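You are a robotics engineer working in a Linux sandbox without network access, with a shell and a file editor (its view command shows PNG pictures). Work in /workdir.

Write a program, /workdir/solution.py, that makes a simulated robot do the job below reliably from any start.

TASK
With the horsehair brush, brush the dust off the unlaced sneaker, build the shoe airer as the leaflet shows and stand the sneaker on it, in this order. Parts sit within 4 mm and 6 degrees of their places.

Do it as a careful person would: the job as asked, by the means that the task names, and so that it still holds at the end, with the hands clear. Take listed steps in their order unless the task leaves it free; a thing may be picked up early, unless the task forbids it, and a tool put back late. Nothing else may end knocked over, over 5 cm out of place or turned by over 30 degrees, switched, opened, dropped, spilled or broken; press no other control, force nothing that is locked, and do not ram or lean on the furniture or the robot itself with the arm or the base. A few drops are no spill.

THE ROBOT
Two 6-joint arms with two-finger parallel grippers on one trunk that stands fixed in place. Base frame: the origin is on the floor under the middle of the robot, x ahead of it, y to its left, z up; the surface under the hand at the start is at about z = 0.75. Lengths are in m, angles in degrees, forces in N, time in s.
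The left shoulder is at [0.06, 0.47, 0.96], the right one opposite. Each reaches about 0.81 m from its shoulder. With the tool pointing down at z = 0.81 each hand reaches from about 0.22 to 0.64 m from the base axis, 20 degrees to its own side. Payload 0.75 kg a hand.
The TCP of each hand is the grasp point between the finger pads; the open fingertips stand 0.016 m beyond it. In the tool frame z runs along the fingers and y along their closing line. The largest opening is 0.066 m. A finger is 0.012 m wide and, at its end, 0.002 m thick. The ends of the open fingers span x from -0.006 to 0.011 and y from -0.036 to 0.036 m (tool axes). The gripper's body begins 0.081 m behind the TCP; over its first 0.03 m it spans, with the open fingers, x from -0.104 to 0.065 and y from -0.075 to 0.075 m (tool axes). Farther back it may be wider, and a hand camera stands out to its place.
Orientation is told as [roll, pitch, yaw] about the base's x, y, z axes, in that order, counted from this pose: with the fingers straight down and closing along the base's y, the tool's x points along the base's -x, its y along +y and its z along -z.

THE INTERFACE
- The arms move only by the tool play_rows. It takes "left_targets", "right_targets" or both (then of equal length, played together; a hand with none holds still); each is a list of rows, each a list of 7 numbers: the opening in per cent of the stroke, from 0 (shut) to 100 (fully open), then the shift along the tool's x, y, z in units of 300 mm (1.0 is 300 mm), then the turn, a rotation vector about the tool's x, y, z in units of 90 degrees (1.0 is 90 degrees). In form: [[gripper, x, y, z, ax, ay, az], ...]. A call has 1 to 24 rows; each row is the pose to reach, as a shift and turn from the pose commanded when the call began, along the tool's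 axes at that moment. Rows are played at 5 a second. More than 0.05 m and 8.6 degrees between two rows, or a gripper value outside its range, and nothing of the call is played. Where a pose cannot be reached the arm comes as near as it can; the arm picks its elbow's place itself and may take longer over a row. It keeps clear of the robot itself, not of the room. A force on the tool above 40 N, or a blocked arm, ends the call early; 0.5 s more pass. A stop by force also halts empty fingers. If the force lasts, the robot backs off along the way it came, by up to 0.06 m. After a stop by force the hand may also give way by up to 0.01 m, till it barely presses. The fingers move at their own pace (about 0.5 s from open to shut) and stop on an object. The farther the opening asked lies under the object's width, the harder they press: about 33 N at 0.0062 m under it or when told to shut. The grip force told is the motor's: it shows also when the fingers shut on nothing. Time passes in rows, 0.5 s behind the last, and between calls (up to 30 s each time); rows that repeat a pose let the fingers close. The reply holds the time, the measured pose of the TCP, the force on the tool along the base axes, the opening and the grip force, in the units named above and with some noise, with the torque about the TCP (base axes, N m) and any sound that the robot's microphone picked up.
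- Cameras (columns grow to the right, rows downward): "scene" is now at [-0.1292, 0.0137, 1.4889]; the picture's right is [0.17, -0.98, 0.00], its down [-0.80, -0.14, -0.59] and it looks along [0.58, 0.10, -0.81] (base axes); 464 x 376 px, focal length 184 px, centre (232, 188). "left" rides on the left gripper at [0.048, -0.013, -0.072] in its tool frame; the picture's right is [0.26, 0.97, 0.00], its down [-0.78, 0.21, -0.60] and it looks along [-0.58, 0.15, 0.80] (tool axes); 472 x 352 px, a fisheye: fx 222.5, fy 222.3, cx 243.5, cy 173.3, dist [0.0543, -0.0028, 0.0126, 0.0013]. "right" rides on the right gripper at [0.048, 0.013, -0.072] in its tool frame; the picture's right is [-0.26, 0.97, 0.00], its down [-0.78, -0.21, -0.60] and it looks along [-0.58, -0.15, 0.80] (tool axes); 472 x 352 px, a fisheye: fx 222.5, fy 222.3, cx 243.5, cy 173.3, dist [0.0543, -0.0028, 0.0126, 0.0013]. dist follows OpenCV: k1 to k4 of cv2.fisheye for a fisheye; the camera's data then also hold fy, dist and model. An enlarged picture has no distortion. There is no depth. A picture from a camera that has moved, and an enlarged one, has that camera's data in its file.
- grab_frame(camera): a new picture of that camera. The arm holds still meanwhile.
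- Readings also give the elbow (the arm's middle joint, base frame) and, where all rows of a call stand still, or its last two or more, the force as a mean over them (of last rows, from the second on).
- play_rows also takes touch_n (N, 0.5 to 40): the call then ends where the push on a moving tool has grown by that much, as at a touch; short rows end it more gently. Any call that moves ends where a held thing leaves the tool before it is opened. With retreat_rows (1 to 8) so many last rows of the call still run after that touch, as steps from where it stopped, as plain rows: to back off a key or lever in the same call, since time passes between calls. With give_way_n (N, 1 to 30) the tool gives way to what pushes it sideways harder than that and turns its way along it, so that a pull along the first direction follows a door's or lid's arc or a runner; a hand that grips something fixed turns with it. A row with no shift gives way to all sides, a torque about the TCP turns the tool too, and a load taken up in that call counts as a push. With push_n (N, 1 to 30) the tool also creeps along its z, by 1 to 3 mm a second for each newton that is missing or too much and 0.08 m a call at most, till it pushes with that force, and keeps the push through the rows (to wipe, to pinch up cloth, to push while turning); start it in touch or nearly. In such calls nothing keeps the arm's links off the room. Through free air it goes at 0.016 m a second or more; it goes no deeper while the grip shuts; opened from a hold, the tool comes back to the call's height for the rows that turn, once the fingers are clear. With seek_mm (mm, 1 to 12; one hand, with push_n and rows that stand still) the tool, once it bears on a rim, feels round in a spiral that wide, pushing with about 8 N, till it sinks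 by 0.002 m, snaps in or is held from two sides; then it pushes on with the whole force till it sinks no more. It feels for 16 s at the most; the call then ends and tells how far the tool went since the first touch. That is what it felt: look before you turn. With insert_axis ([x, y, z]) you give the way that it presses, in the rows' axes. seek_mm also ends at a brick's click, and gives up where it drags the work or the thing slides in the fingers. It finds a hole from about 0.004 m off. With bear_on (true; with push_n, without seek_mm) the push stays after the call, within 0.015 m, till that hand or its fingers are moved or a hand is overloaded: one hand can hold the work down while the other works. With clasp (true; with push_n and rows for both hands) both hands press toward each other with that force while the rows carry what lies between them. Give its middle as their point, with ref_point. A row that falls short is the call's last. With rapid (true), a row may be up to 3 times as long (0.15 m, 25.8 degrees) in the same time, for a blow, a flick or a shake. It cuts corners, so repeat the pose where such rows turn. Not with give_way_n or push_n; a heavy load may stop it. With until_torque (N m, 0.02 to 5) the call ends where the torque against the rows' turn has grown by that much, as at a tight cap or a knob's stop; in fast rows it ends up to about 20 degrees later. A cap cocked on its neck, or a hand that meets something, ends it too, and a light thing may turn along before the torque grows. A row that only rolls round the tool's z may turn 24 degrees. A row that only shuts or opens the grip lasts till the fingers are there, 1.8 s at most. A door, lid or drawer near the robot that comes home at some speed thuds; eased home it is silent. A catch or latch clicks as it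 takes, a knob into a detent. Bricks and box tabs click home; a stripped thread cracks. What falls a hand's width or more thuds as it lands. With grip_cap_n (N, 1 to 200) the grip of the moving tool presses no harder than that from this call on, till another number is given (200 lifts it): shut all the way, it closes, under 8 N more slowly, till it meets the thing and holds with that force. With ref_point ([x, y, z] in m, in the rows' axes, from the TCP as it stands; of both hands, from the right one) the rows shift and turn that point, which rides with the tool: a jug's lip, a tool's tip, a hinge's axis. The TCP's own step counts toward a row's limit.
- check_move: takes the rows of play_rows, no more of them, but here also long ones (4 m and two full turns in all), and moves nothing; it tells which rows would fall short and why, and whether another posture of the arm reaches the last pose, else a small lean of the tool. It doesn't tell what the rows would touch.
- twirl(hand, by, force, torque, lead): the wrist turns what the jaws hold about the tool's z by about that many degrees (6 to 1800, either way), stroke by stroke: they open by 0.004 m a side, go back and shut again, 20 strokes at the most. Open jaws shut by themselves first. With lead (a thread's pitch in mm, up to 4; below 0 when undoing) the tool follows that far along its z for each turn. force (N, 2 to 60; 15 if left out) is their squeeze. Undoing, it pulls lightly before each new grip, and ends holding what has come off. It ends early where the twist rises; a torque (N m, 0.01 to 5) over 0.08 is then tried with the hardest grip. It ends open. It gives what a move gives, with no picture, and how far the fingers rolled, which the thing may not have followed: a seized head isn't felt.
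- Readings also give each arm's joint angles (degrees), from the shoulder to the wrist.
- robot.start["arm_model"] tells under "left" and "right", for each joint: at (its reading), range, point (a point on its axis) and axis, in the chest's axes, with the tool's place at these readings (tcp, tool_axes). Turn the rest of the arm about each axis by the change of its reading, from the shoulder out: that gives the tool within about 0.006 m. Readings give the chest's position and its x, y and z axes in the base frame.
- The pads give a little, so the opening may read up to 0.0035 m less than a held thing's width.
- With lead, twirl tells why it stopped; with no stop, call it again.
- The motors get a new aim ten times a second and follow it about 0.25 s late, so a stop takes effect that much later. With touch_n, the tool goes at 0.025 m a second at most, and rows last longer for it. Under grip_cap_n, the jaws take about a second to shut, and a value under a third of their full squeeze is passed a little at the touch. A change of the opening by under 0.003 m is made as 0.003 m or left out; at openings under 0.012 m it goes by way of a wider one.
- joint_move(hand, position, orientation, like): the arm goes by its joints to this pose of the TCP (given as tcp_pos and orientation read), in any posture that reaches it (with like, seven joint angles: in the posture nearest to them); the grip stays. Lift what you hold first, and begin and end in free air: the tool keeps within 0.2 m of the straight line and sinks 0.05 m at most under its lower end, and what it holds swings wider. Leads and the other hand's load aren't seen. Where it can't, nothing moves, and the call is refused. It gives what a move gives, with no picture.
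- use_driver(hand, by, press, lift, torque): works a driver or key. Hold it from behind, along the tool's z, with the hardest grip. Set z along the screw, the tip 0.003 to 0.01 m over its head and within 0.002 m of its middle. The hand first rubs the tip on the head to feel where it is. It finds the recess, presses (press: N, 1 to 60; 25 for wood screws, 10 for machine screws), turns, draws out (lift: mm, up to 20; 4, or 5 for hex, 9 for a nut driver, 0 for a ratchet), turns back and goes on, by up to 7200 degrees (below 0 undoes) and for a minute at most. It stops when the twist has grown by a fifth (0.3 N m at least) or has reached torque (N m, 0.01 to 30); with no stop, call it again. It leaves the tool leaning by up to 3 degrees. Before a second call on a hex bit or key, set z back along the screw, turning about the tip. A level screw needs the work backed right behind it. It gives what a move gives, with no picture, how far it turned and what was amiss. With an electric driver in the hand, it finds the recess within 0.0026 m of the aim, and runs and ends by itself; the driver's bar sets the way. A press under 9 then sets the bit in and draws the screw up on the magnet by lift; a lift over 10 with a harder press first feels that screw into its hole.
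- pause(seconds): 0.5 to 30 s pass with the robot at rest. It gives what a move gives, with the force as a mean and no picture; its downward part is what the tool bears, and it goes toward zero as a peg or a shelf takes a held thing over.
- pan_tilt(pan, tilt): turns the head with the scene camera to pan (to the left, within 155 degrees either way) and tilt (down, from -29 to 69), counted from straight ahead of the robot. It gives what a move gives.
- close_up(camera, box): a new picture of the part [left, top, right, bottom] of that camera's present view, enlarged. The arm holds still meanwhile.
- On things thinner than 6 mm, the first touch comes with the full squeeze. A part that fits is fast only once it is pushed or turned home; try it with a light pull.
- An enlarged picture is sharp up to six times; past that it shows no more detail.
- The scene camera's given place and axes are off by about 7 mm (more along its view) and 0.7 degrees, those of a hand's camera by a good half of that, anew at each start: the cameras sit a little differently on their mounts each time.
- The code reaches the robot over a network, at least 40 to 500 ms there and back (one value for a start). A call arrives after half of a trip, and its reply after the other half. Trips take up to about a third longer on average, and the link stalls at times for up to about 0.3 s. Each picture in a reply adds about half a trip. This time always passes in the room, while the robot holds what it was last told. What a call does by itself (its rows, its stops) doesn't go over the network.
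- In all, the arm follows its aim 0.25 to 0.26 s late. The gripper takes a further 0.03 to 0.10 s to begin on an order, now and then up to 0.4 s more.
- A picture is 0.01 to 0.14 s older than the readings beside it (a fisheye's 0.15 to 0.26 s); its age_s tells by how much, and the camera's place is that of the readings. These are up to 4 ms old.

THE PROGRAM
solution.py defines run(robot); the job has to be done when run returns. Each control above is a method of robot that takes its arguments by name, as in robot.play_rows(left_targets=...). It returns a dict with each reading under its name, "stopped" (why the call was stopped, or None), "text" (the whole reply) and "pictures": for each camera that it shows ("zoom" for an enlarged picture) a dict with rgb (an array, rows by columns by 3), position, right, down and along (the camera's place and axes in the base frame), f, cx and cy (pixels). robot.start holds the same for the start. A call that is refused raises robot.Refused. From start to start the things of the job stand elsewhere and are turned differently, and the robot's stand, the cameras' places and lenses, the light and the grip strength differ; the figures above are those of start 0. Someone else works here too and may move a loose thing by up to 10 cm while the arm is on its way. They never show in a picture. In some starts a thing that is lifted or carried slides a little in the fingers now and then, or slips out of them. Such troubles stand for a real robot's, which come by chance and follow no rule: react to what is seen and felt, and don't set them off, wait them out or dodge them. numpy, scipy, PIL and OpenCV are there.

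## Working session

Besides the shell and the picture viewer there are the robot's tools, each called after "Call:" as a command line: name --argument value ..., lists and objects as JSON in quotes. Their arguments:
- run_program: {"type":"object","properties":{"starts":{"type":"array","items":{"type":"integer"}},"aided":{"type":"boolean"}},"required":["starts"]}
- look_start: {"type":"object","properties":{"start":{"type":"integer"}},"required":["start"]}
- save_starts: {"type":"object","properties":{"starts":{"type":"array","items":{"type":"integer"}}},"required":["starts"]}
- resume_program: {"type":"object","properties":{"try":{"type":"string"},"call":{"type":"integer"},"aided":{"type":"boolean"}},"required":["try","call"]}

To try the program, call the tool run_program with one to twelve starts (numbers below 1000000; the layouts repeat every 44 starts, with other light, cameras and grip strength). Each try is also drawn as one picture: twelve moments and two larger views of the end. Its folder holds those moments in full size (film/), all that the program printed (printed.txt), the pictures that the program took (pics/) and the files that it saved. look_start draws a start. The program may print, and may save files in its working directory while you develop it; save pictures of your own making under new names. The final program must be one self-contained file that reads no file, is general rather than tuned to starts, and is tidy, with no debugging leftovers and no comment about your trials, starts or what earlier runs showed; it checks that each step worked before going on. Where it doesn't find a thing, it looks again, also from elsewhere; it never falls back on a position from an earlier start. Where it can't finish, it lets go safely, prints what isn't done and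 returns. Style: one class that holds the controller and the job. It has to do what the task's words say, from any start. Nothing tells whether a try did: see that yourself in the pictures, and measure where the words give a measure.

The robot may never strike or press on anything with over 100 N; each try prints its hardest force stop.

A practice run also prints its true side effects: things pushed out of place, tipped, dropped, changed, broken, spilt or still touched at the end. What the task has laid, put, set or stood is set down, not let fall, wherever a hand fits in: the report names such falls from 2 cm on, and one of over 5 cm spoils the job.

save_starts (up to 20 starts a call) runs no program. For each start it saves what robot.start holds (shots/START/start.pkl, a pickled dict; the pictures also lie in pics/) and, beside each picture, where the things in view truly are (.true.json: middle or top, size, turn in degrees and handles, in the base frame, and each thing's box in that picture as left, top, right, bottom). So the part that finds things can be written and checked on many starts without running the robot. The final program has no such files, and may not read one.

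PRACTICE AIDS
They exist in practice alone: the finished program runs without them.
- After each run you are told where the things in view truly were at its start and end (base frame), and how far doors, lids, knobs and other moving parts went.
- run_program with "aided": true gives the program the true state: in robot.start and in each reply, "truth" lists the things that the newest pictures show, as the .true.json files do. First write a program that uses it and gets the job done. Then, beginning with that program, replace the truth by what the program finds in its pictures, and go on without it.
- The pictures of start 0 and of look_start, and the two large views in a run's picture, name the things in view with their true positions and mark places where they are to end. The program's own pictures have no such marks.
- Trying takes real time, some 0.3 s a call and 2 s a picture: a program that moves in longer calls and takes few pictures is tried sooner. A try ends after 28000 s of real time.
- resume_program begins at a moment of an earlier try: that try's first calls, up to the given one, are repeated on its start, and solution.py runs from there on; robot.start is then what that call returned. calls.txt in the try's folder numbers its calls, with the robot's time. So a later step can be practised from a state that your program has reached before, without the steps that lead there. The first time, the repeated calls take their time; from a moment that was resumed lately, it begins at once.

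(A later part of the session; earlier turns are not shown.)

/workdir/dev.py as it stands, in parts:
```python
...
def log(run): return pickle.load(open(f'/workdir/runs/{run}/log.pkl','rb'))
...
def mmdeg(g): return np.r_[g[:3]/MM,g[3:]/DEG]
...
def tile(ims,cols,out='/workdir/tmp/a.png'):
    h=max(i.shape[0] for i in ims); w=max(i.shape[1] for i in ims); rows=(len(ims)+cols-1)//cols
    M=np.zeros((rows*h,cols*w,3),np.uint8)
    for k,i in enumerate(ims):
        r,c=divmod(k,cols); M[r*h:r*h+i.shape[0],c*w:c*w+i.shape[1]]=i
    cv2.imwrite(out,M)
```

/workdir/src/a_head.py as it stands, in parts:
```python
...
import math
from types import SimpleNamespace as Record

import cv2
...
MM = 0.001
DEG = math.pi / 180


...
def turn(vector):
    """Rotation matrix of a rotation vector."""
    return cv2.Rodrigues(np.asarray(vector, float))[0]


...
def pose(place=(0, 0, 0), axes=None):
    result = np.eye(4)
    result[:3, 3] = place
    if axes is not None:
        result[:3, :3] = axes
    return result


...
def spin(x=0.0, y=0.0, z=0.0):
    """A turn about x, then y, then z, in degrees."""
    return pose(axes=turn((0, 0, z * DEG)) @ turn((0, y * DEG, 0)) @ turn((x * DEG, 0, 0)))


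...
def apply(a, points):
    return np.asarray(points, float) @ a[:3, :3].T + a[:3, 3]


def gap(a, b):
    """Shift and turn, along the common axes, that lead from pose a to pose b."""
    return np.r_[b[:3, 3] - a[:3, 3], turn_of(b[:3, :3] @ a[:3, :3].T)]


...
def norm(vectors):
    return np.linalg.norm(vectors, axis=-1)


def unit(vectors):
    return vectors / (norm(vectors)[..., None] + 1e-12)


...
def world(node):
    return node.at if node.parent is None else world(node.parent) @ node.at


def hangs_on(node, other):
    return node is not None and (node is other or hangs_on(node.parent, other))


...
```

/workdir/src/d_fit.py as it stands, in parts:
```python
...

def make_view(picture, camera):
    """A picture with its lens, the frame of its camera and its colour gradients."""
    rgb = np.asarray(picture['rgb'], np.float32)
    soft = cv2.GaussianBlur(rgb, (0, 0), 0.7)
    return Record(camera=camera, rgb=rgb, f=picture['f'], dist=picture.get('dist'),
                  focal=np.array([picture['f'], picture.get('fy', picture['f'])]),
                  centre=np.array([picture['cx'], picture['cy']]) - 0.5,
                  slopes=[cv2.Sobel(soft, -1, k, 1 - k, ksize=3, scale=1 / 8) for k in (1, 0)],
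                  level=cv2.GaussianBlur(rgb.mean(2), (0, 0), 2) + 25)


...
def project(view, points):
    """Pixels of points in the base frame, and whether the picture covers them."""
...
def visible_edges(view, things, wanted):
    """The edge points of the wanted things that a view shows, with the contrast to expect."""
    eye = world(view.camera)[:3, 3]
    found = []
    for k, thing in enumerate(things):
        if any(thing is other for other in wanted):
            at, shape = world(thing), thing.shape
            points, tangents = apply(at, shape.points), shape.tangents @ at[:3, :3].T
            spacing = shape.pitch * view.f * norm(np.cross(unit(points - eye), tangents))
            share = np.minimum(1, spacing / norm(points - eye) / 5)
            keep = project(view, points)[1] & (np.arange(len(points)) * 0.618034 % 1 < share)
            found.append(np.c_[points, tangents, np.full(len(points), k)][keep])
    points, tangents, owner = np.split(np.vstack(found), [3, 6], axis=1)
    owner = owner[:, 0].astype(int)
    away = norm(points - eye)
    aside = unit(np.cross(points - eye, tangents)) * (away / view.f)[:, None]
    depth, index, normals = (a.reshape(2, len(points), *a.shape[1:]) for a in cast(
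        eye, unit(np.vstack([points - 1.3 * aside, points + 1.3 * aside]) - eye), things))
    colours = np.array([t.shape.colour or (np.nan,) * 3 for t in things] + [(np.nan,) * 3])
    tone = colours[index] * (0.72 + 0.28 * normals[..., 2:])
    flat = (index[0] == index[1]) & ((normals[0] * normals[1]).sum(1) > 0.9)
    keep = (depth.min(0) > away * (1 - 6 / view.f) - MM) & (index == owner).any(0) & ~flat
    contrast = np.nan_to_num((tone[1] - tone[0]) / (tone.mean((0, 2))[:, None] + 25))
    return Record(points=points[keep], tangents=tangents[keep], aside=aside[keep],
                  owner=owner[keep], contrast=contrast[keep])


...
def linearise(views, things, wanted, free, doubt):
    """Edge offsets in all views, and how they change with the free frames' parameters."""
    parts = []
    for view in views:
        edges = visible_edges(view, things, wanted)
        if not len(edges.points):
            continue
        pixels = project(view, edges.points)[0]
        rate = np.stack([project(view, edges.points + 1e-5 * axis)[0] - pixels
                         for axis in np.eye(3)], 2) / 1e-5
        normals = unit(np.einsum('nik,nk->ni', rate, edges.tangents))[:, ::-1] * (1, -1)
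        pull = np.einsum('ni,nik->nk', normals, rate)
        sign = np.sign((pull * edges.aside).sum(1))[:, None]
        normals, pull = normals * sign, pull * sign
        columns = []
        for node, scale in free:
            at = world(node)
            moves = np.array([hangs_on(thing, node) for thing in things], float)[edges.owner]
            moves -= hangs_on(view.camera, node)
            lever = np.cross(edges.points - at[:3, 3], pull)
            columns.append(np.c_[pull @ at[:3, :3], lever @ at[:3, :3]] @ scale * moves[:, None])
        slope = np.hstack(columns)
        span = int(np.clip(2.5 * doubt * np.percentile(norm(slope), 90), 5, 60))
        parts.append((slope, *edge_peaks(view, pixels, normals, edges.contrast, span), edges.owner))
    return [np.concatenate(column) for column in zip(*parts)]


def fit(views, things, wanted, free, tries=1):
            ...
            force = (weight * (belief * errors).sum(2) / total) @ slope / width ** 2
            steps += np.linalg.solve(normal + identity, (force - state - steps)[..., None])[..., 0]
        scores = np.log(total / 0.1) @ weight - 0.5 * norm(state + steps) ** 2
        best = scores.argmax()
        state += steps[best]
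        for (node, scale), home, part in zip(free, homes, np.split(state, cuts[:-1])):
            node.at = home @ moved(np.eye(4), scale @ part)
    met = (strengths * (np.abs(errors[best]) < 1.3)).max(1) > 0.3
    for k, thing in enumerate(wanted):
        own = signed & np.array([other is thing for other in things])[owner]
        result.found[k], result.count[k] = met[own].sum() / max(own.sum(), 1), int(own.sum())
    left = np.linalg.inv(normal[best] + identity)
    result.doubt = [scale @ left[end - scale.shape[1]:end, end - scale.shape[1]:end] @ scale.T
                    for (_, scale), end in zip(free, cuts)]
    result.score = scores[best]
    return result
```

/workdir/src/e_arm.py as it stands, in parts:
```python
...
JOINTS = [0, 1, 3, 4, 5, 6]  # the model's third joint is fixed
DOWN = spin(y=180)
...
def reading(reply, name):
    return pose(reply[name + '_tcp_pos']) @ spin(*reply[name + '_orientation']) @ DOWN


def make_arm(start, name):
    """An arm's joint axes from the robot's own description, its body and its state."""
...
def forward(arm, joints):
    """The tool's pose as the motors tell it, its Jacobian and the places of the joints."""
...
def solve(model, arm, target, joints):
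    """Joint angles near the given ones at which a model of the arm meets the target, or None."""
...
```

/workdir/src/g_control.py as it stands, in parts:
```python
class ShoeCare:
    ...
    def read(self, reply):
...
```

Call:
run_program --starts '[3]' --aided true

```text
start 3: the program ran to its end; ended at 324 s after 274 calls; force stops 0; side effects: none; picture: runs/011_start3/film.png
truly, at the start (base frame, m): horsehair brush middle [0.49, -0.107, 0.771], turned -72.0 degrees; unlaced sneaker middle [0.524, 0.118, 0.814], turned -86.0 degrees; notched airer side middle [0.265, 0.26, 0.794], turned -90.0 degrees; notched airer side middle [0.365, 0.26, 0.794], turned -90.0 degrees; heel stop middle [0.315, -0.4, 0.777], turned -90.0 degrees; airer slat middle [0.315, -0.357, 0.763], turned -90.0 degrees; airer slat middle [0.304, -0.314, 0.763], turned -94.0 degrees; airer slat middle [0.315, -0.271, 0.763], turned -90.0 degrees; airer slat middle [0.315, -0.228, 0.763], turned -90.0 degrees; airer slat middle [0.315, -0.185, 0.763], turned -90.0 degrees; airer foot middle [0.315, -0.015, 0.765], turned -90.0 degrees; airer parts board middle [0.315, -0.015, 0.759], turned -90.0 degrees; shoe stacker middle [0.591, -0.295, 0.824], turned -92.0 degrees; laced sneaker middle [0.582, -0.293, 0.805], turned 6.0 degrees; tin lid middle [0.53, -0.485, 0.767], turned -80.0 degrees; polish tin middle [0.53, -0.485, 0.759], turned -80.0 degrees
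truly, at the end (base frame, m): horsehair brush middle [0.49, -0.107, 0.771], turned -72.0 degrees; unlaced sneaker middle [0.524, 0.118, 0.814], turned -86.0 degrees; notched airer side middle [0.265, 0.26, 0.794], turned -90.0 degrees; notched airer side middle [0.365, 0.26, 0.794], turned -90.0 degrees; heel stop middle [0.315, -0.4, 0.777], turned -90.0 degrees; airer slat middle [0.315, -0.357, 0.763], turned -90.0 degrees; airer slat middle [0.304, -0.314, 0.763], turned -94.0 degrees; airer slat middle [0.315, -0.271, 0.763], turned -90.0 degrees; airer slat middle [0.315, -0.228, 0.763], turned -90.0 degrees; airer slat middle [0.315, -0.185, 0.763], turned -90.0 degrees; airer foot middle [0.315, -0.015, 0.765], turned -90.0 degrees; airer parts board middle [0.315, -0.015, 0.759], turned -90.0 degrees; small spray bottle trigger middle [0.475, -0.615, 0.93], turned to -0.0 degrees (shut 0.0, open 20.0); leaflet middle [0.31, -0.64, 0.883], turned -90.0 degrees; small spray bottle middle [0.505, -0.61, 0.862], turned 10.0 degrees; tin lid middle [0.53, -0.485, 0.767], turned -80.0 degrees
truly, parts that move: small spray bottle trigger turns from 0 (shut) to 20 (open) degrees: -0 at the start, -0 to -0 on the way, -0 at the end
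A rms [4.41 0.9  1.36 2.36 0.22 0.21 0.16 1.47 1.4 ] max [5.   1.72 2.4  4.6  0.47 0.47 0.32 2.04 2.85] mean [ 4.25  0.06  0.64 -1.44  0.08 -0.06 -0.01  1.4   1.19]
B rms [3.71 0.54 0.77 3.06 0.31 0.2  0.15 1.27 1.05] max [5.   0.9  1.46 5.91 0.59 0.4  0.33 2.72 2.47] mean [ 3.42  0.13 -0.17  2.15 -0.2  -0.09 -0.06  1.13  0.83]
C rms [4.09 0.66 1.11 1.71 0.26 0.19 0.14 1.28 0.64] max [5.   1.17 2.59 3.4  0.49 0.37 0.27 2.34 0.97] mean [ 3.92 -0.1  -0.07  0.78 -0.09 -0.01  0.02  1.16  0.61]
D rms [4.   0.6  0.83 1.55 0.29 0.19 0.16 1.33 1.03] max [4.   1.49 1.87 3.6  0.69 0.47 0.33 2.04 1.91] mean [ 4.   -0.34 -0.13  0.1  -0.06  0.05  0.01  1.24  0.92]
```

```bash
cd /workdir && cat > t2.py <<'EOF'
from dev import *
def fine(arm,r):
    h=arm.name; q=np.array(r[h+'_joint angles'])[JOINTS]*DEG; q0=q.copy()
    for _ in range(2):
        T,J,p=forward(arm,q); W=np.r_[[1/.1e-3]*3,[1/(.1*DEG)]*3]
        e=gap(T,reading(r,h)); A=np.vstack([J*W[:,None],np.eye(6)/(.1*DEG)]); b=np.r_[e*W,(q0-q)/(.1*DEG)]
        q=q+np.linalg.lstsq(A,b,rcond=None)[0]
    return q,(q-q0)/DEG,mmdeg(gap(forward(arm,q)[0],reading(r,h)))
if __name__=='__main__':
  L=log(sys.argv[1]); st=L[0][2]; h=sys.argv[2]; arm=make_arm(st,h); cmd=None; pa=pq=None
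  for i,(n,kw,r) in enumerate(L):
    if n=='joint_move' and kw['hand']==h: cmd=pose(kw['position'])@spin(*kw['orientation'])@DOWN
    elif n=='play_rows' and h+'_targets' in kw and cmd is not None:
        x=np.array(kw[h+'_targets'][-1]); cmd=cmd@pose(x[1:4]*.3,turn(x[4:]*90*DEG))
        q0=np.array(r[h+'_joint angles'])[JOINTS]*DEG; a=solve(forward,arm,cmd,q0)/DEG; q,d,e=fine(arm,r); q=q/DEG
        if pa is not None and int(sys.argv[3])<=i<=int(sys.argv[4]): print(i,len(kw[h+'_targets']),' | '.join('%5.2f %5.2f %5.2f'%(np.clip(a[j]-pa[j],-9,9),np.clip(q[j]-pq[j],-9,9),a[j]-q[j]) for j in range(6)),'  %.2f'%np.abs(d).max())
        pa,pq=a,q
EOF
python3 t2.py 010_start0 left 19 44; python3 t2.py 011_start3 left 100 135
```

```text
19 1  0.00 -0.00  0.26 |  0.00  0.05 -0.38 | -0.00 -0.08 -0.56 |  0.00 -0.00 -0.04 |  0.00  0.07  0.04 | -0.00 -0.00  0.31   0.03
20 1  0.00  0.01  0.25 |  0.00  0.01 -0.39 |  0.00 -0.01 -0.55 |  0.00  0.00 -0.04 |  0.00 -0.00  0.05 |  0.00  0.00  0.31   0.03
21 1  0.10  0.16  0.20 |  0.10 -0.03 -0.26 | -0.10  0.02 -0.66 |  0.10 -0.01  0.07 |  0.10  0.05  0.10 |  0.10  0.18  0.23   0.10
22 1  0.10  0.14  0.16 |  0.10  0.10 -0.26 | -0.10 -0.06 -0.70 |  0.10 -0.01  0.18 |  0.10 -0.03  0.23 |  0.10  0.12  0.21   0.04
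23 1  0.10  0.07  0.19 |  0.10  0.34 -0.50 | -0.10 -0.25 -0.55 |  0.10  0.13  0.15 |  0.10  0.40 -0.07 |  0.10  0.10  0.21   0.03
24 1  0.10  0.15  0.14 |  0.10  0.04 -0.43 | -0.10  0.01 -0.66 |  0.10  0.04  0.22 |  0.10  0.06 -0.03 |  0.10  0.12  0.19   0.05
25 1  0.10  0.08  0.16 |  0.10  0.02 -0.35 | -0.10 -0.03 -0.73 |  0.10 -0.01  0.32 |  0.10 -0.01  0.08 |  0.10 -0.01  0.30   0.04
26 1  0.10  0.07  0.19 |  0.10  0.10 -0.35 | -0.10 -0.10 -0.73 |  0.10  0.35  0.08 |  0.10  0.03  0.15 |  0.10  0.37  0.03   0.03
27 1  0.10  0.19  0.09 |  0.10  0.09 -0.33 | -0.10 -0.08 -0.75 |  0.10  0.00  0.18 |  0.10  0.01  0.24 |  0.10  0.20 -0.06   0.03
28 1  0.10 -0.00  0.20 |  0.10  0.00 -0.23 | -0.10 -0.02 -0.83 |  0.10 -0.00  0.28 |  0.10 -0.00  0.34 |  0.10 -0.00  0.04   0.03
29 1  0.00  0.01  0.19 | -1.50 -0.01 -1.73 |  0.00 -0.11 -0.71 | -0.00  0.27  0.01 | -0.00  0.45 -0.11 |  0.00  0.05 -0.01   0.08
30 1 -0.00  0.01  0.18 |  1.50  0.01 -0.23 | -0.00 -0.01 -0.70 |  0.00  0.00  0.00 |  0.00 -0.00 -0.10 | -0.00  0.00 -0.01   0.07
31 1  0.00  0.11  0.08 | -1.50  0.01 -1.74 |  0.00 -0.06 -0.64 | -0.00  0.01 -0.00 | -0.00 -0.01 -0.09 | -0.00  0.10 -0.11   0.05
32 1 -0.00  0.01  0.07 |  1.50  0.00 -0.24 | -0.00 -0.09 -0.54 |  0.00 -0.01  0.01 |  0.00 -0.02 -0.08 |  0.00  0.01 -0.12   0.04
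33 1  0.00  0.01  0.06 | -1.50  0.01 -1.75 |  0.00 -0.03 -0.51 | -0.00 -0.02  0.03 | -0.00  0.09 -0.16 | -0.00  0.01 -0.13   0.04
34 1 -0.00 -0.01  0.07 |  1.50 -0.05 -0.20 | -0.00  0.04 -0.56 |  0.00  0.01  0.02 |  0.00 -0.17  0.01 |  0.00 -0.01 -0.13   0.07
35 8  0.00  0.01  0.07 | -1.50 -0.01 -1.69 |  0.00 -0.08 -0.47 | -0.00 -0.01  0.03 | -0.00  0.29 -0.28 |  0.00  0.00 -0.13   0.04
36 8 -0.00  0.07 -0.00 |  1.50  0.17 -0.36 | -0.00 -0.01 -0.46 |  0.00 -0.03  0.06 |  0.00 -0.30  0.01 | -0.00 -0.21  0.08   0.03
37 8  0.00  0.01 -0.01 | -1.50 -0.02 -1.84 |  0.00 -0.02 -0.44 | -0.00  0.02  0.04 | -0.00  0.10 -0.08 |  0.00 -0.05  0.13   0.03
38 8 -0.00 -0.00 -0.01 |  1.50 -0.03 -0.31 | -0.00  0.01 -0.46 |  0.00 -0.10  0.14 |  0.00 -0.18  0.10 | -0.00  0.12  0.01   0.05
39 8  0.00 -0.01  0.00 | -1.50 -0.06 -1.75 |  0.00 -0.10 -0.35 | -0.00  0.21 -0.08 | -0.00  0.19 -0.09 |  0.00 -0.19  0.21   0.03
40 8 -0.00 -0.01  0.01 |  1.50  0.11 -0.36 | -0.00  0.02 -0.37 |  0.00 -0.14  0.06 |  0.00  0.23 -0.32 | -0.00  0.07  0.14   0.04
41 2 -1.00 -0.79 -0.20 | -2.50 -0.87 -1.99 |  2.00  1.37  0.26 | -1.00 -0.89 -0.05 | -2.00 -1.81 -0.51 | -1.00 -0.56 -0.31   0.03
42 2  1.00  0.85 -0.05 |  2.50  0.62 -0.11 | -2.00 -0.68 -1.07 |  1.00  0.52  0.43 |  2.00  1.19  0.30 |  1.00  0.66  0.04   0.06
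43 2 -1.00 -1.02 -0.03 | -2.50 -0.77 -1.84 |  2.00  0.85  0.08 | -1.00 -0.19 -0.38 | -2.00 -1.31 -0.40 | -1.00 -0.96  0.00   0.03
44 2  1.00  0.98 -0.01 |  2.50  0.85 -0.19 | -2.00 -0.99 -0.93 |  1.00  0.38  0.24 |  2.00  1.29  0.32 |  1.00  0.91  0.10   0.02
100 2 -0.41 -0.05 -0.18 |  0.60  0.64 -0.26 |  0.00 -0.08 -0.80 | -0.00 -0.01 -0.28 | -0.31 -0.69  0.18 | -0.34 -0.12  0.01   0.02
101 2 -0.11 -0.10 -0.18 | -1.74 -0.17 -1.82 |  1.08  0.47 -0.19 | -0.00 -0.08 -0.20 |  1.02  0.90  0.30 |  0.40  0.10  0.31   0.05
102 2 -0.00 -0.01 -0.17 |  1.85  0.36 -0.33 | -1.43 -0.89 -0.73 |  0.00 -0.12 -0.08 | -1.14 -0.54 -0.30 |  0.05  0.32  0.03   0.04
103 2 -0.00 -0.01 -0.16 | -1.90 -0.30 -1.93 |  1.47  0.64  0.10 |  0.59  0.61 -0.11 |  0.70  0.42 -0.02 | -0.62 -0.49 -0.09   0.03
104 2  0.00  0.00 -0.16 |  1.79  0.38 -0.53 | -1.18 -0.60 -0.47 | -0.84 -0.52 -0.43 | -1.03 -0.61 -0.44 |  0.44  0.23  0.12   0.07
105 4  0.00 -0.02 -0.14 |  0.36  0.13 -0.30 |  2.04  1.60 -0.03 | -0.04 -0.64  0.16 | -1.02 -1.37 -0.09 |  0.18  0.45 -0.15   0.04
106 4  0.23 -0.05  0.14 | -0.80 -0.82 -0.28 | -2.01 -1.30 -0.74 |  1.09  1.55 -0.29 |  2.20  2.41 -0.30 | -0.67 -1.08  0.26   0.03
107 2  0.31  0.40  0.05 |  0.32  0.45 -0.41 |  0.84  0.03  0.06 | -1.06 -1.23 -0.11 | -0.87 -0.81 -0.37 |  0.80  0.89  0.17   0.03
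108 2 -0.39 -0.18 -0.16 | -1.12  0.01 -1.54 |  0.18  0.12  0.12 |  0.71  0.63 -0.04 | -0.00 -0.24 -0.12 | -0.47 -0.41  0.10   0.05
109 2 -0.05 -0.08 -0.14 | -0.13 -0.04 -1.64 |  0.09  0.16  0.05 | -0.46 -0.00 -0.50 |  0.56  0.43  0.01 |  0.34  0.12  0.32   0.05
110 2  0.00 -0.00 -0.13 | -0.08 -0.03 -1.70 | -0.72 -0.03 -0.64 | -0.16 -0.49 -0.16 | -0.61 -0.24 -0.37 |  0.00  0.19  0.13   0.04
111 2  0.00 -0.01 -0.12 | -0.00  0.02 -1.72 | -0.12 -0.30 -0.46 |  0.53  0.26  0.11 |  0.47  0.22 -0.12 | -0.34 -0.21 -0.00   0.04
112 4 -0.00 -0.01 -0.11 |  1.61  0.28 -0.38 |  1.41  0.81  0.14 | -0.37  0.01 -0.28 | -1.81 -1.47 -0.46 |  0.53  0.09  0.43   0.03
113 4  0.16  0.13 -0.08 | -0.66 -0.58 -0.47 | -1.70 -1.00 -0.56 |  0.46  0.41 -0.22 |  1.90  1.87 -0.43 | -0.32  0.09  0.02   0.05
114 2  0.28  0.02  0.18 |  0.27  0.23 -0.43 |  1.15  0.55  0.04 | -0.74 -0.69 -0.28 | -0.53 -0.80 -0.17 |  0.28  0.23  0.06   0.05
115 2  0.12  0.10  0.20 |  0.06  0.08 -0.45 | -0.93 -0.34 -0.56 |  0.43  0.13  0.02 |  0.67  0.59 -0.08 | -0.00 -0.02  0.08   0.07
116 4  0.00  0.00  0.20 |  0.62  0.76 -0.59 |  1.52  0.40  0.56 | -0.44 -0.00 -0.42 | -2.05 -1.31 -0.82 |  0.22 -0.18  0.48   0.07
117 4 -0.27  0.07 -0.13 | -2.51 -1.28 -1.82 | -0.53 -0.22  0.25 |  0.24  0.03 -0.21 |  1.57  1.11 -0.37 | -0.46  0.27 -0.26   0.04
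118 2 -0.15 -0.18 -0.10 |  1.70  0.23 -0.35 |  0.00  0.38 -0.13 |  0.51  0.52 -0.22 |  0.00 -0.31 -0.06 | -0.39 -0.58 -0.07   0.05
119 2  0.24  0.01  0.14 |  0.34  0.29 -0.30 | -0.96 -0.45 -0.64 | -0.77 -0.49 -0.50 | -0.18  0.11 -0.34 |  0.57  0.28  0.22   0.06
120 2  0.00 -0.01  0.14 |  0.33  0.38 -0.35 |  1.27  0.66 -0.03 |  0.00 -0.31 -0.18 | -0.68 -0.90 -0.13 |  0.19 -0.00  0.42   0.05
121 2 -0.00 -0.00  0.15 |  0.18  0.18 -0.35 |  0.06  0.18 -0.16 |  0.55  0.73 -0.37 | -0.30 -0.22 -0.21 |  0.33  0.30  0.45   0.05
122 5  0.75  0.61  0.29 | -1.73 -1.78 -0.31 | -0.71 -0.96  0.09 |  5.48  5.36 -0.25 |  6.65  6.77 -0.32 | -3.12 -3.11  0.44   0.04
123 2 -0.35  0.05 -0.11 |  0.16  0.07 -0.21 |  0.81  1.01 -0.10 |  0.88  0.64 -0.00 | -0.94 -1.12 -0.14 | -0.42 -0.18  0.19   0.04
124 2 -0.16 -0.16 -0.11 |  0.12  0.25 -0.34 | -1.27 -0.78 -0.59 | -0.56 -0.40 -0.16 |  0.93  0.98 -0.19 |  0.00  0.09  0.10   0.05
125 2  0.00 -0.06 -0.05 | -1.82 -0.26 -1.91 |  1.50  0.70  0.21 |  0.65  0.44  0.05 | -1.35 -0.97 -0.57 | -0.09 -0.17  0.18   0.06
126 4  0.29  0.01  0.23 |  2.48  1.00 -0.43 |  0.43  0.36  0.28 | -0.74 -0.36 -0.33 | -0.99 -1.24 -0.33 |  0.56  0.37  0.36   0.06
127 4  0.15  0.49 -0.11 | -2.13 -0.80 -1.77 | -1.00 -0.95  0.23 |  0.20  0.13 -0.25 |  2.16  2.23 -0.39 | -0.31 -0.08  0.14   0.04
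128 2 -0.21 -0.14 -0.18 | -0.56 -0.45 -1.87 |  1.20  1.38  0.05 | -0.00 -0.22 -0.03 | -1.01 -1.21 -0.19 |  0.24  0.29  0.09   0.06
129 3 -0.09 -0.27 -0.01 |  1.54 -0.01 -0.33 |  0.47  0.47  0.06 |  0.39  0.40 -0.04 | -1.10 -0.99 -0.30 | -0.23 -0.41  0.27   0.02
130 5  0.22  0.35 -0.14 |  0.12  0.39 -0.60 | -1.87 -2.31  0.50 | -0.48 -0.39 -0.13 |  2.10  2.46 -0.66 |  0.10  0.47 -0.10   0.04
131 2 -0.11  0.02 -0.26 |  0.14 -0.02 -0.44 |  0.62  0.84  0.28 |  0.50  0.00  0.37 | -0.88 -0.96 -0.58 | -0.22 -0.05 -0.27   0.05
132 2 -0.11 -0.29 -0.09 |  0.13  0.00 -0.31 | -1.02  0.01 -0.75 |  0.13  0.48  0.03 |  0.63  0.00  0.05 | -0.19 -0.51  0.06   0.07
133 2  0.28  0.01  0.18 |  0.16  0.10 -0.25 | -0.25 -0.21 -0.79 | -0.41 -0.17 -0.21 |  0.10 -0.01  0.16 |  0.34  0.14  0.26   0.08
134 1  0.11  0.04  0.24 |  0.00  0.01 -0.27 |  0.00 -0.02 -0.77 | -0.00 -0.03 -0.19 |  0.07 -0.01  0.24 |  0.06  0.08  0.24   0.03
135 4  0.05 -0.01  0.29 |  0.68  0.62 -0.20 |  1.44  0.84 -0.18 | -0.07 -0.05 -0.20 | -1.71 -1.58  0.11 |  0.17  0.29  0.12   0.04
```

```bash
cd /workdir && grep -E "friction|measure" runs/009_start0/printed.txt | cut -c1-170 | tail -36; python3 - <<'EOF'
import cv2,glob,numpy as np
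exec(open('dev.py').read())
F=sorted(glob.glob('runs/009_start0/m00*.jpg'))
a=cv2.imread(F[0]); ims=[cv2.resize(cv2.imread(f),None,fx=.7,fy=.7,interpolation=cv2.INTER_AREA) for f in (F[1],F[2],F[4],F[5],F[7],F[9])]
a=cv2.resize(a,None,fx=.71,fy=.71,interpolation=cv2.INTER_AREA); tile(ims,3); b=cv2.imread('tmp/a.png'); w=min(a.shape[1],b.shape[1]); cv2.imwrite('tmp/a.png',np.vstack([a[:,:w],b[:,:w]]))
EOF
```

```text
  #16 measure ['', ''] OK found [0.58 0.97] [33, 32] tool  [('', [2.3, 1.5, -4.9, -0.1, -0.1, 0.1])] 0.0s
  #16 measure ['', ''] OK found [0.58 0.97] [33, 32] tool  [('', [2.3, 1.5, -4.9, -0.1, -0.1, 0.1])] 0.0s
  #19 measure ['foot', 'board', 'side', 'side'] OK found [0.97 0.98 0.83 0.82] [218, 84, 105, 76] tool [ 4.25  1.61  4.94  1.43 -0.61 -1.65] [] 0.1s
  #29 measure ['foot', 'board', 'side', 'side'] OK found [0.92 1.   0.79 0.72] [238, 79, 111, 76] tool [ 0.09  0.06 -1.48  0.17  0.05  0.29] [] 0.1s
  #31 measure ['foot', 'board', 'side', 'side'] OK found [0.76 0.97 0.73 0.92] [334, 94, 44, 39] tool [-1.25 -0.54 -0.75 -0.01 -0.23  0.01] [] 0.1s
  #41 measure ['foot', 'board', 'side', 'side'] OK found [0.83 1.   0.82 0.81] [350, 88, 39, 37] tool [-0.13 -0.12 -0.13  0.2   0.01  0.09] [] 0.1s
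  #43 measure ['foot', 'board', 'side', 'side'] OK found [0.88 1.   0.96 0.72] [381, 54, 23, 25] tool [ 0.63  0.43  0.46 -0.11 -0.4   0.19] [] 0.1s
  #62 measure ['foot', 'board', 'side', 'side'] OK found [0.93 1.   0.92 0.69] [364, 43, 13, 16] tool [-0.04 -0.99  0.17  0.16 -0.    0.05] [] 0.1s
  #64 measure ['foot', 'board', 'side', 'side'] OK found [0.95 1.   0.8  0.  ] [398, 48, 5, 0] tool [-1.14  0.82 -0.94  0.06 -0.17  0.16] [] 0.1s
  #71 measure ['foot', 'board', 'side', 'side'] OK found [0.93 1.   1.   0.  ] [385, 45, 4, 0] tool [-0.06 -0.79  0.48  0.08 -0.3   0.05] [] 0.1s
  #73 measure ['foot', 'board', 'side', 'side'] OK found [0.96 0.74 0.89 0.72] [272, 77, 103, 109] tool [-0.23 -0.82 -1.36 -0.08 -0.01  0.03] [] 0.1s
  #83 measure ['foot', 'board', 'side', 'side'] OK found [0.97 0.75 0.96 0.8 ] [244, 67, 99, 100] tool [-0.21  0.85  0.16  0.07 -0.23 -0.02] [] 0.1s
  #86 measure ['foot', 'board', 'side', 'side'] OK found [0.86 0.85 0.95 0.64] [360, 92, 39, 80] tool [-1.06  0.84 -0.83 -0.39 -0.09  0.35] [] 0.1s
  #105 measure ['foot', 'board', 'side', 'side'] OK found [0.85 0.83 0.92 0.67] [371, 86, 50, 81] tool [-0.66  0.45 -0.01 -0.23 -0.29  0.22] [] 0.1s
  #108 measure ['foot', 'board', 'side', 'side'] OK found [0.82 0.86 1.   0.86] [335, 86, 30, 93] tool [ 0.06 -0.77 -0.25  0.2  -0.3   0.  ] [] 0.1s
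  #114 measure ['foot', 'board', 'side', 'side'] OK found [0.8  0.88 1.   0.83] [346, 85, 28, 88] tool [ 0.27 -0.13  0.35  0.1  -0.16  0.02] [] 0.1s
  #116 measure ['foot', 'board', 'side', 'side'] OK found [0.9  0.97 0.89 1.  ] [525, 111, 72, 9] tool [ 1.58 -0.13 -0.1  -0.02 -0.16  0.1 ] [] 0.1s
  #126 measure ['foot', 'board', 'side', 'side'] OK found [0.88 0.99 0.84 0.86] [536, 111, 75, 14] tool [-0.85  0.23  0.5   0.03 -0.    0.09] [] 0.1s
friction [0.21 0.61 0.28 0.2  0.12 0.13] errors [ 0.49  0.2  -0.14 -1.74  0.86 -0.19  0.    0.19  0.57 -0.98  0.83  0.  ] [ 2.08 -0.82  2.31]
  #131 measure ['foot', 'board', 'side', 'side'] OK found [0.95 0.94 0.68 0.79] [290, 79, 19, 42] tool [ 3.24 -9.68  3.74 -1.48  2.86  1.49] [] 0.1s
  #141 measure ['foot', 'board', 'side', 'side'] OK found [0.94 0.94 0.45 0.86] [288, 78, 11, 43] tool [ 0.74  1.4   0.91  0.26 -0.16  0.52] [] 0.1s
  #143 measure ['foot', 'board', 'side', 'side'] OK found [0.94 0.96 0.75 0.81] [307, 79, 4, 37] tool [-0.1   1.41 -0.47  0.38 -0.01  0.09] [] 0.1s
  #153 measure ['foot', 'board', 'side', 'side'] OK found [0.97 0.96 0.5  0.77] [316, 80, 4, 39] tool [ 0.35 -0.47 -0.04 -0.21  0.06  0.13] [] 0.1s
  #156 measure ['foot', 'board', 'side', 'side'] OK found [0.99 0.88 0.   0.  ] [370, 89, 0, 0] tool [ 0.24 -1.74 -0.06 -0.39  0.03 -0.23] [] 0.1s
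  #167 measure ['foot', 'board', 'side', 'side'] OK found [0.97 0.89 0.   0.  ] [345, 87, 0, 0] tool [-0.01  0.52  0.96 -0.01  0.11  0.13] [] 0.1s
  #169 measure ['foot', 'board', 'side', 'side'] OK found [0.9  0.95 0.91 0.  ] [496, 57, 11, 0] tool [ 0.74  0.54  0.43  0.11  0.01 -0.18] [] 0.1s
  #179 measure ['foot', 'board', 'side', 'side'] OK found [0.92 0.94 0.9  0.  ] [532, 53, 10, 0] tool [-0.57  0.58  1.7   0.12 -0.01  0.22] [] 0.1s
  #181 measure ['foot', 'board', 'side', 'side'] OK found [0.89 0.8  0.85 0.68] [424, 106, 33, 28] tool [ 1.81  0.85  0.29  0.19 -0.06 -0.13] [] 0.1s
  #191 measure ['foot', 'board', 'side', 'side'] OK found [0.9  0.81 0.83 0.6 ] [420, 103, 29, 30] tool [-0.37 -0.56  0.31  0.19  0.21  0.18] [] 0.1s
  #193 measure ['foot', 'board', 'side', 'side'] OK found [0.91 0.93 0.86 0.65] [369, 95, 37, 46] tool [ 0.7  -0.66 -1.79 -0.2  -0.09 -0.03] [] 0.1s
  #212 measure ['foot', 'board', 'side', 'side'] OK found [0.88 0.9  0.89 0.7 ] [397, 88, 35, 43] tool [ 0.36  0.71  0.88  0.23 -0.    0.05] [] 0.1s
  #215 measure ['foot', 'board', 'side', 'side'] OK found [0.92 0.93 0.   0.  ] [448, 60, 0, 1] tool [-0.5   0.66  0.94 -0.12  0.26  0.29] [] 0.1s
  #225 measure ['foot', 'board', 'side', 'side'] OK found [0.94 0.92 0.   0.  ] [475, 62, 0, 0] tool [-0.02 -0.26  2.09 -0.29 -0.05  0.03] [] 0.1s
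  #227 measure ['foot', 'board', 'side', 'side'] OK found [0.88 0.91 0.88 0.75] [281, 98, 51, 68] tool [ 0.93  0.38 -2.06  0.04 -0.29 -0.61] [] 0.1s
  #237 measure ['foot', 'board', 'side', 'side'] OK found [0.92 0.93 0.92 0.72] [272, 91, 53, 69] tool [-0.45  0.51 -0.27  0.26  0.21  0.28] [] 0.1s
friction [0.17 0.82 0.35 0.19 0.08 0.11] errors [-0.32  0.09 -0.7   1.92  3.74 -1.99  0.    0.5  -0.51  0.82  3.27 -0.  ] [11.46 -1.86  1.74]
```

View /workdir/tmp/a.png

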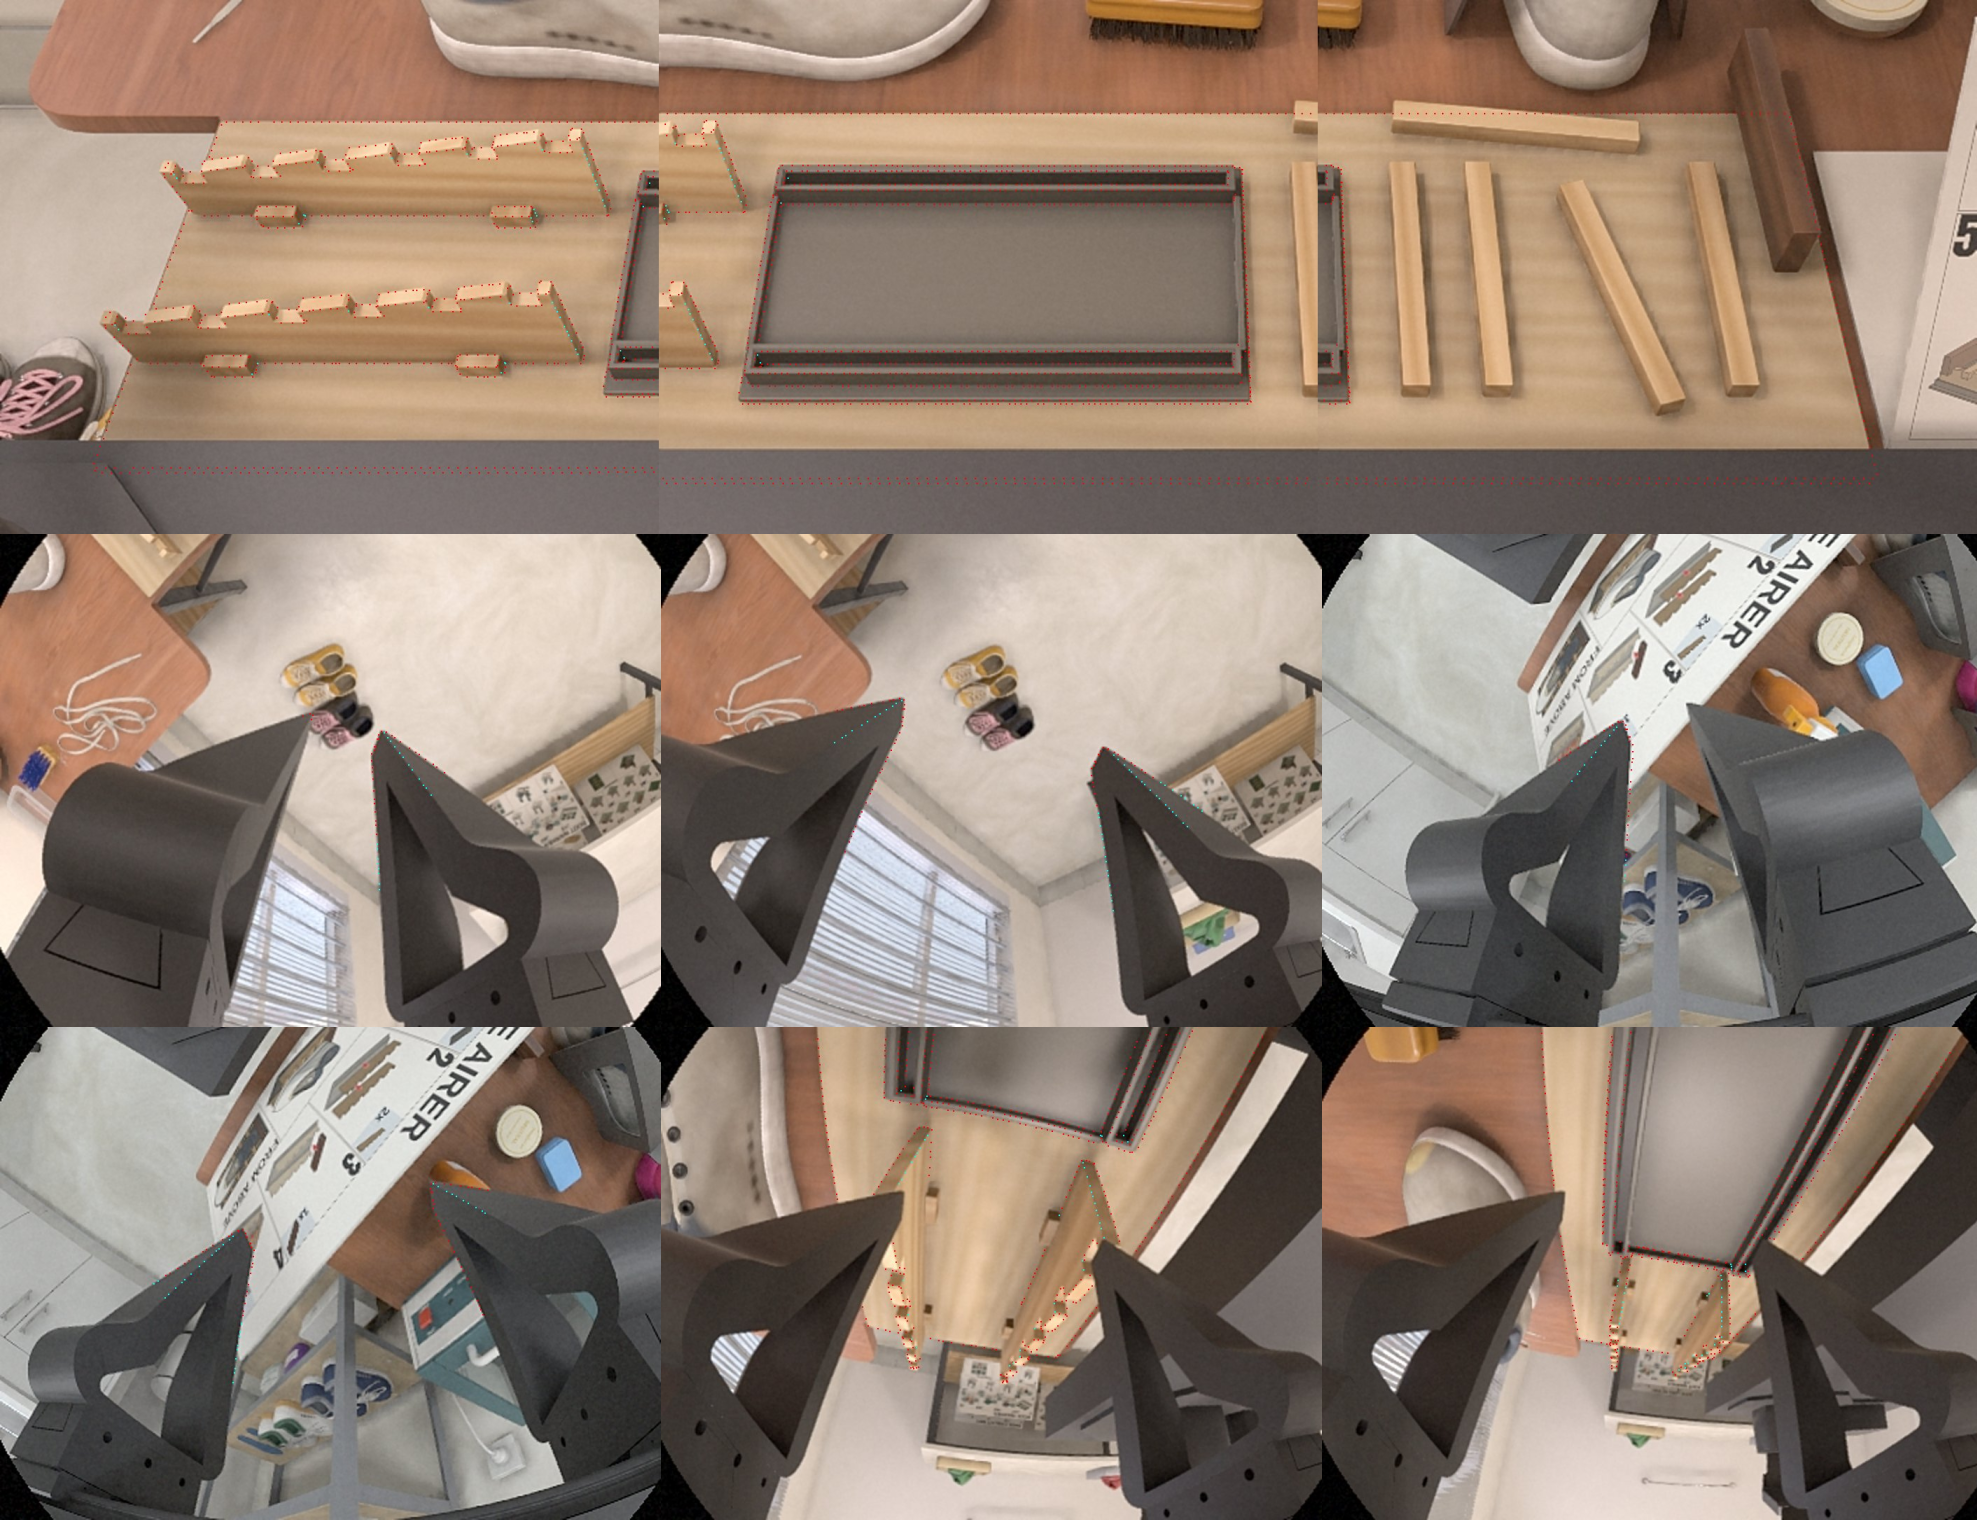

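```bash
cd /workdir && python3 - <<'EOF'
s=open('src/d_fit.py').read()
s=s.replace('''def make_view(picture, camera):
    """A picture with its lens, the frame of its camera and its colour gradients."""''','''def make_view(picture, camera, own=()):
    """A picture with its lens, its camera's frame, its gradients and things only it shows."""''')
s=s.replace("return Record(camera=camera, rgb=rgb,","return Record(camera=camera, own=list(own), rgb=rgb,")
a=s.index("    eye = world(view.camera)[:3, 3]\n    found = []"); b=s.index("    away = norm")
s=s[:a]+'''    eye, things = world(view.camera)[:3, 3], things + view.own
    ranks = np.array([wanted.index(thing) if thing in wanted else -1 for thing in things] + [-1])
    found = [np.zeros((0, 7))]
    for thing, rank in zip(things, ranks):
        if rank >= 0:
            at, shape = world(thing), thing.shape
            points, tangents = apply(at, shape.points), shape.tangents @ at[:3, :3].T
            spacing = shape.pitch * view.f * norm(np.cross(unit(points - eye), tangents))
            share = np.minimum(1, spacing / norm(points - eye) / 5)
            keep = project(view, points)[1] & (np.arange(len(points)) * 0.618034 % 1 < share)
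            found.append(np.c_[points, tangents, np.full(len(points), rank)][keep])
    points, tangents, owner = np.split(np.vstack(found), [3, 6], axis=1)
    owner = owner[:, 0].astype(int)
'''+s[b:]
s=s.replace("(index == owner).any(0) & ~flat","(ranks[index] == owner).any(0)\n    keep &= ~flat")
s=s.replace("[hangs_on(thing, node) for thing in things]","[hangs_on(thing, node) for thing in wanted]")
s=s.replace('''    for k, thing in enumerate(wanted):
        own = signed & np.array([other is thing for other in things])[owner]
''','''    for k in range(len(wanted)):
        own = signed & (owner == k)
''')
open('src/d_fit.py','w').write(s)
s=open('src/a_head.py').read()
s=s.replace("from types import SimpleNamespace as Record\n","")
s=s.replace("DEG = math.pi / 180\n","DEG = math.pi / 180\n")
open('src/a_head.py','w').write(s)
EOF
grep -n "Record" src/a_head.py
```

```text
86:    return Record(at=np.eye(4) if at is None else at, parent=parent, shape=shape, **more)
```

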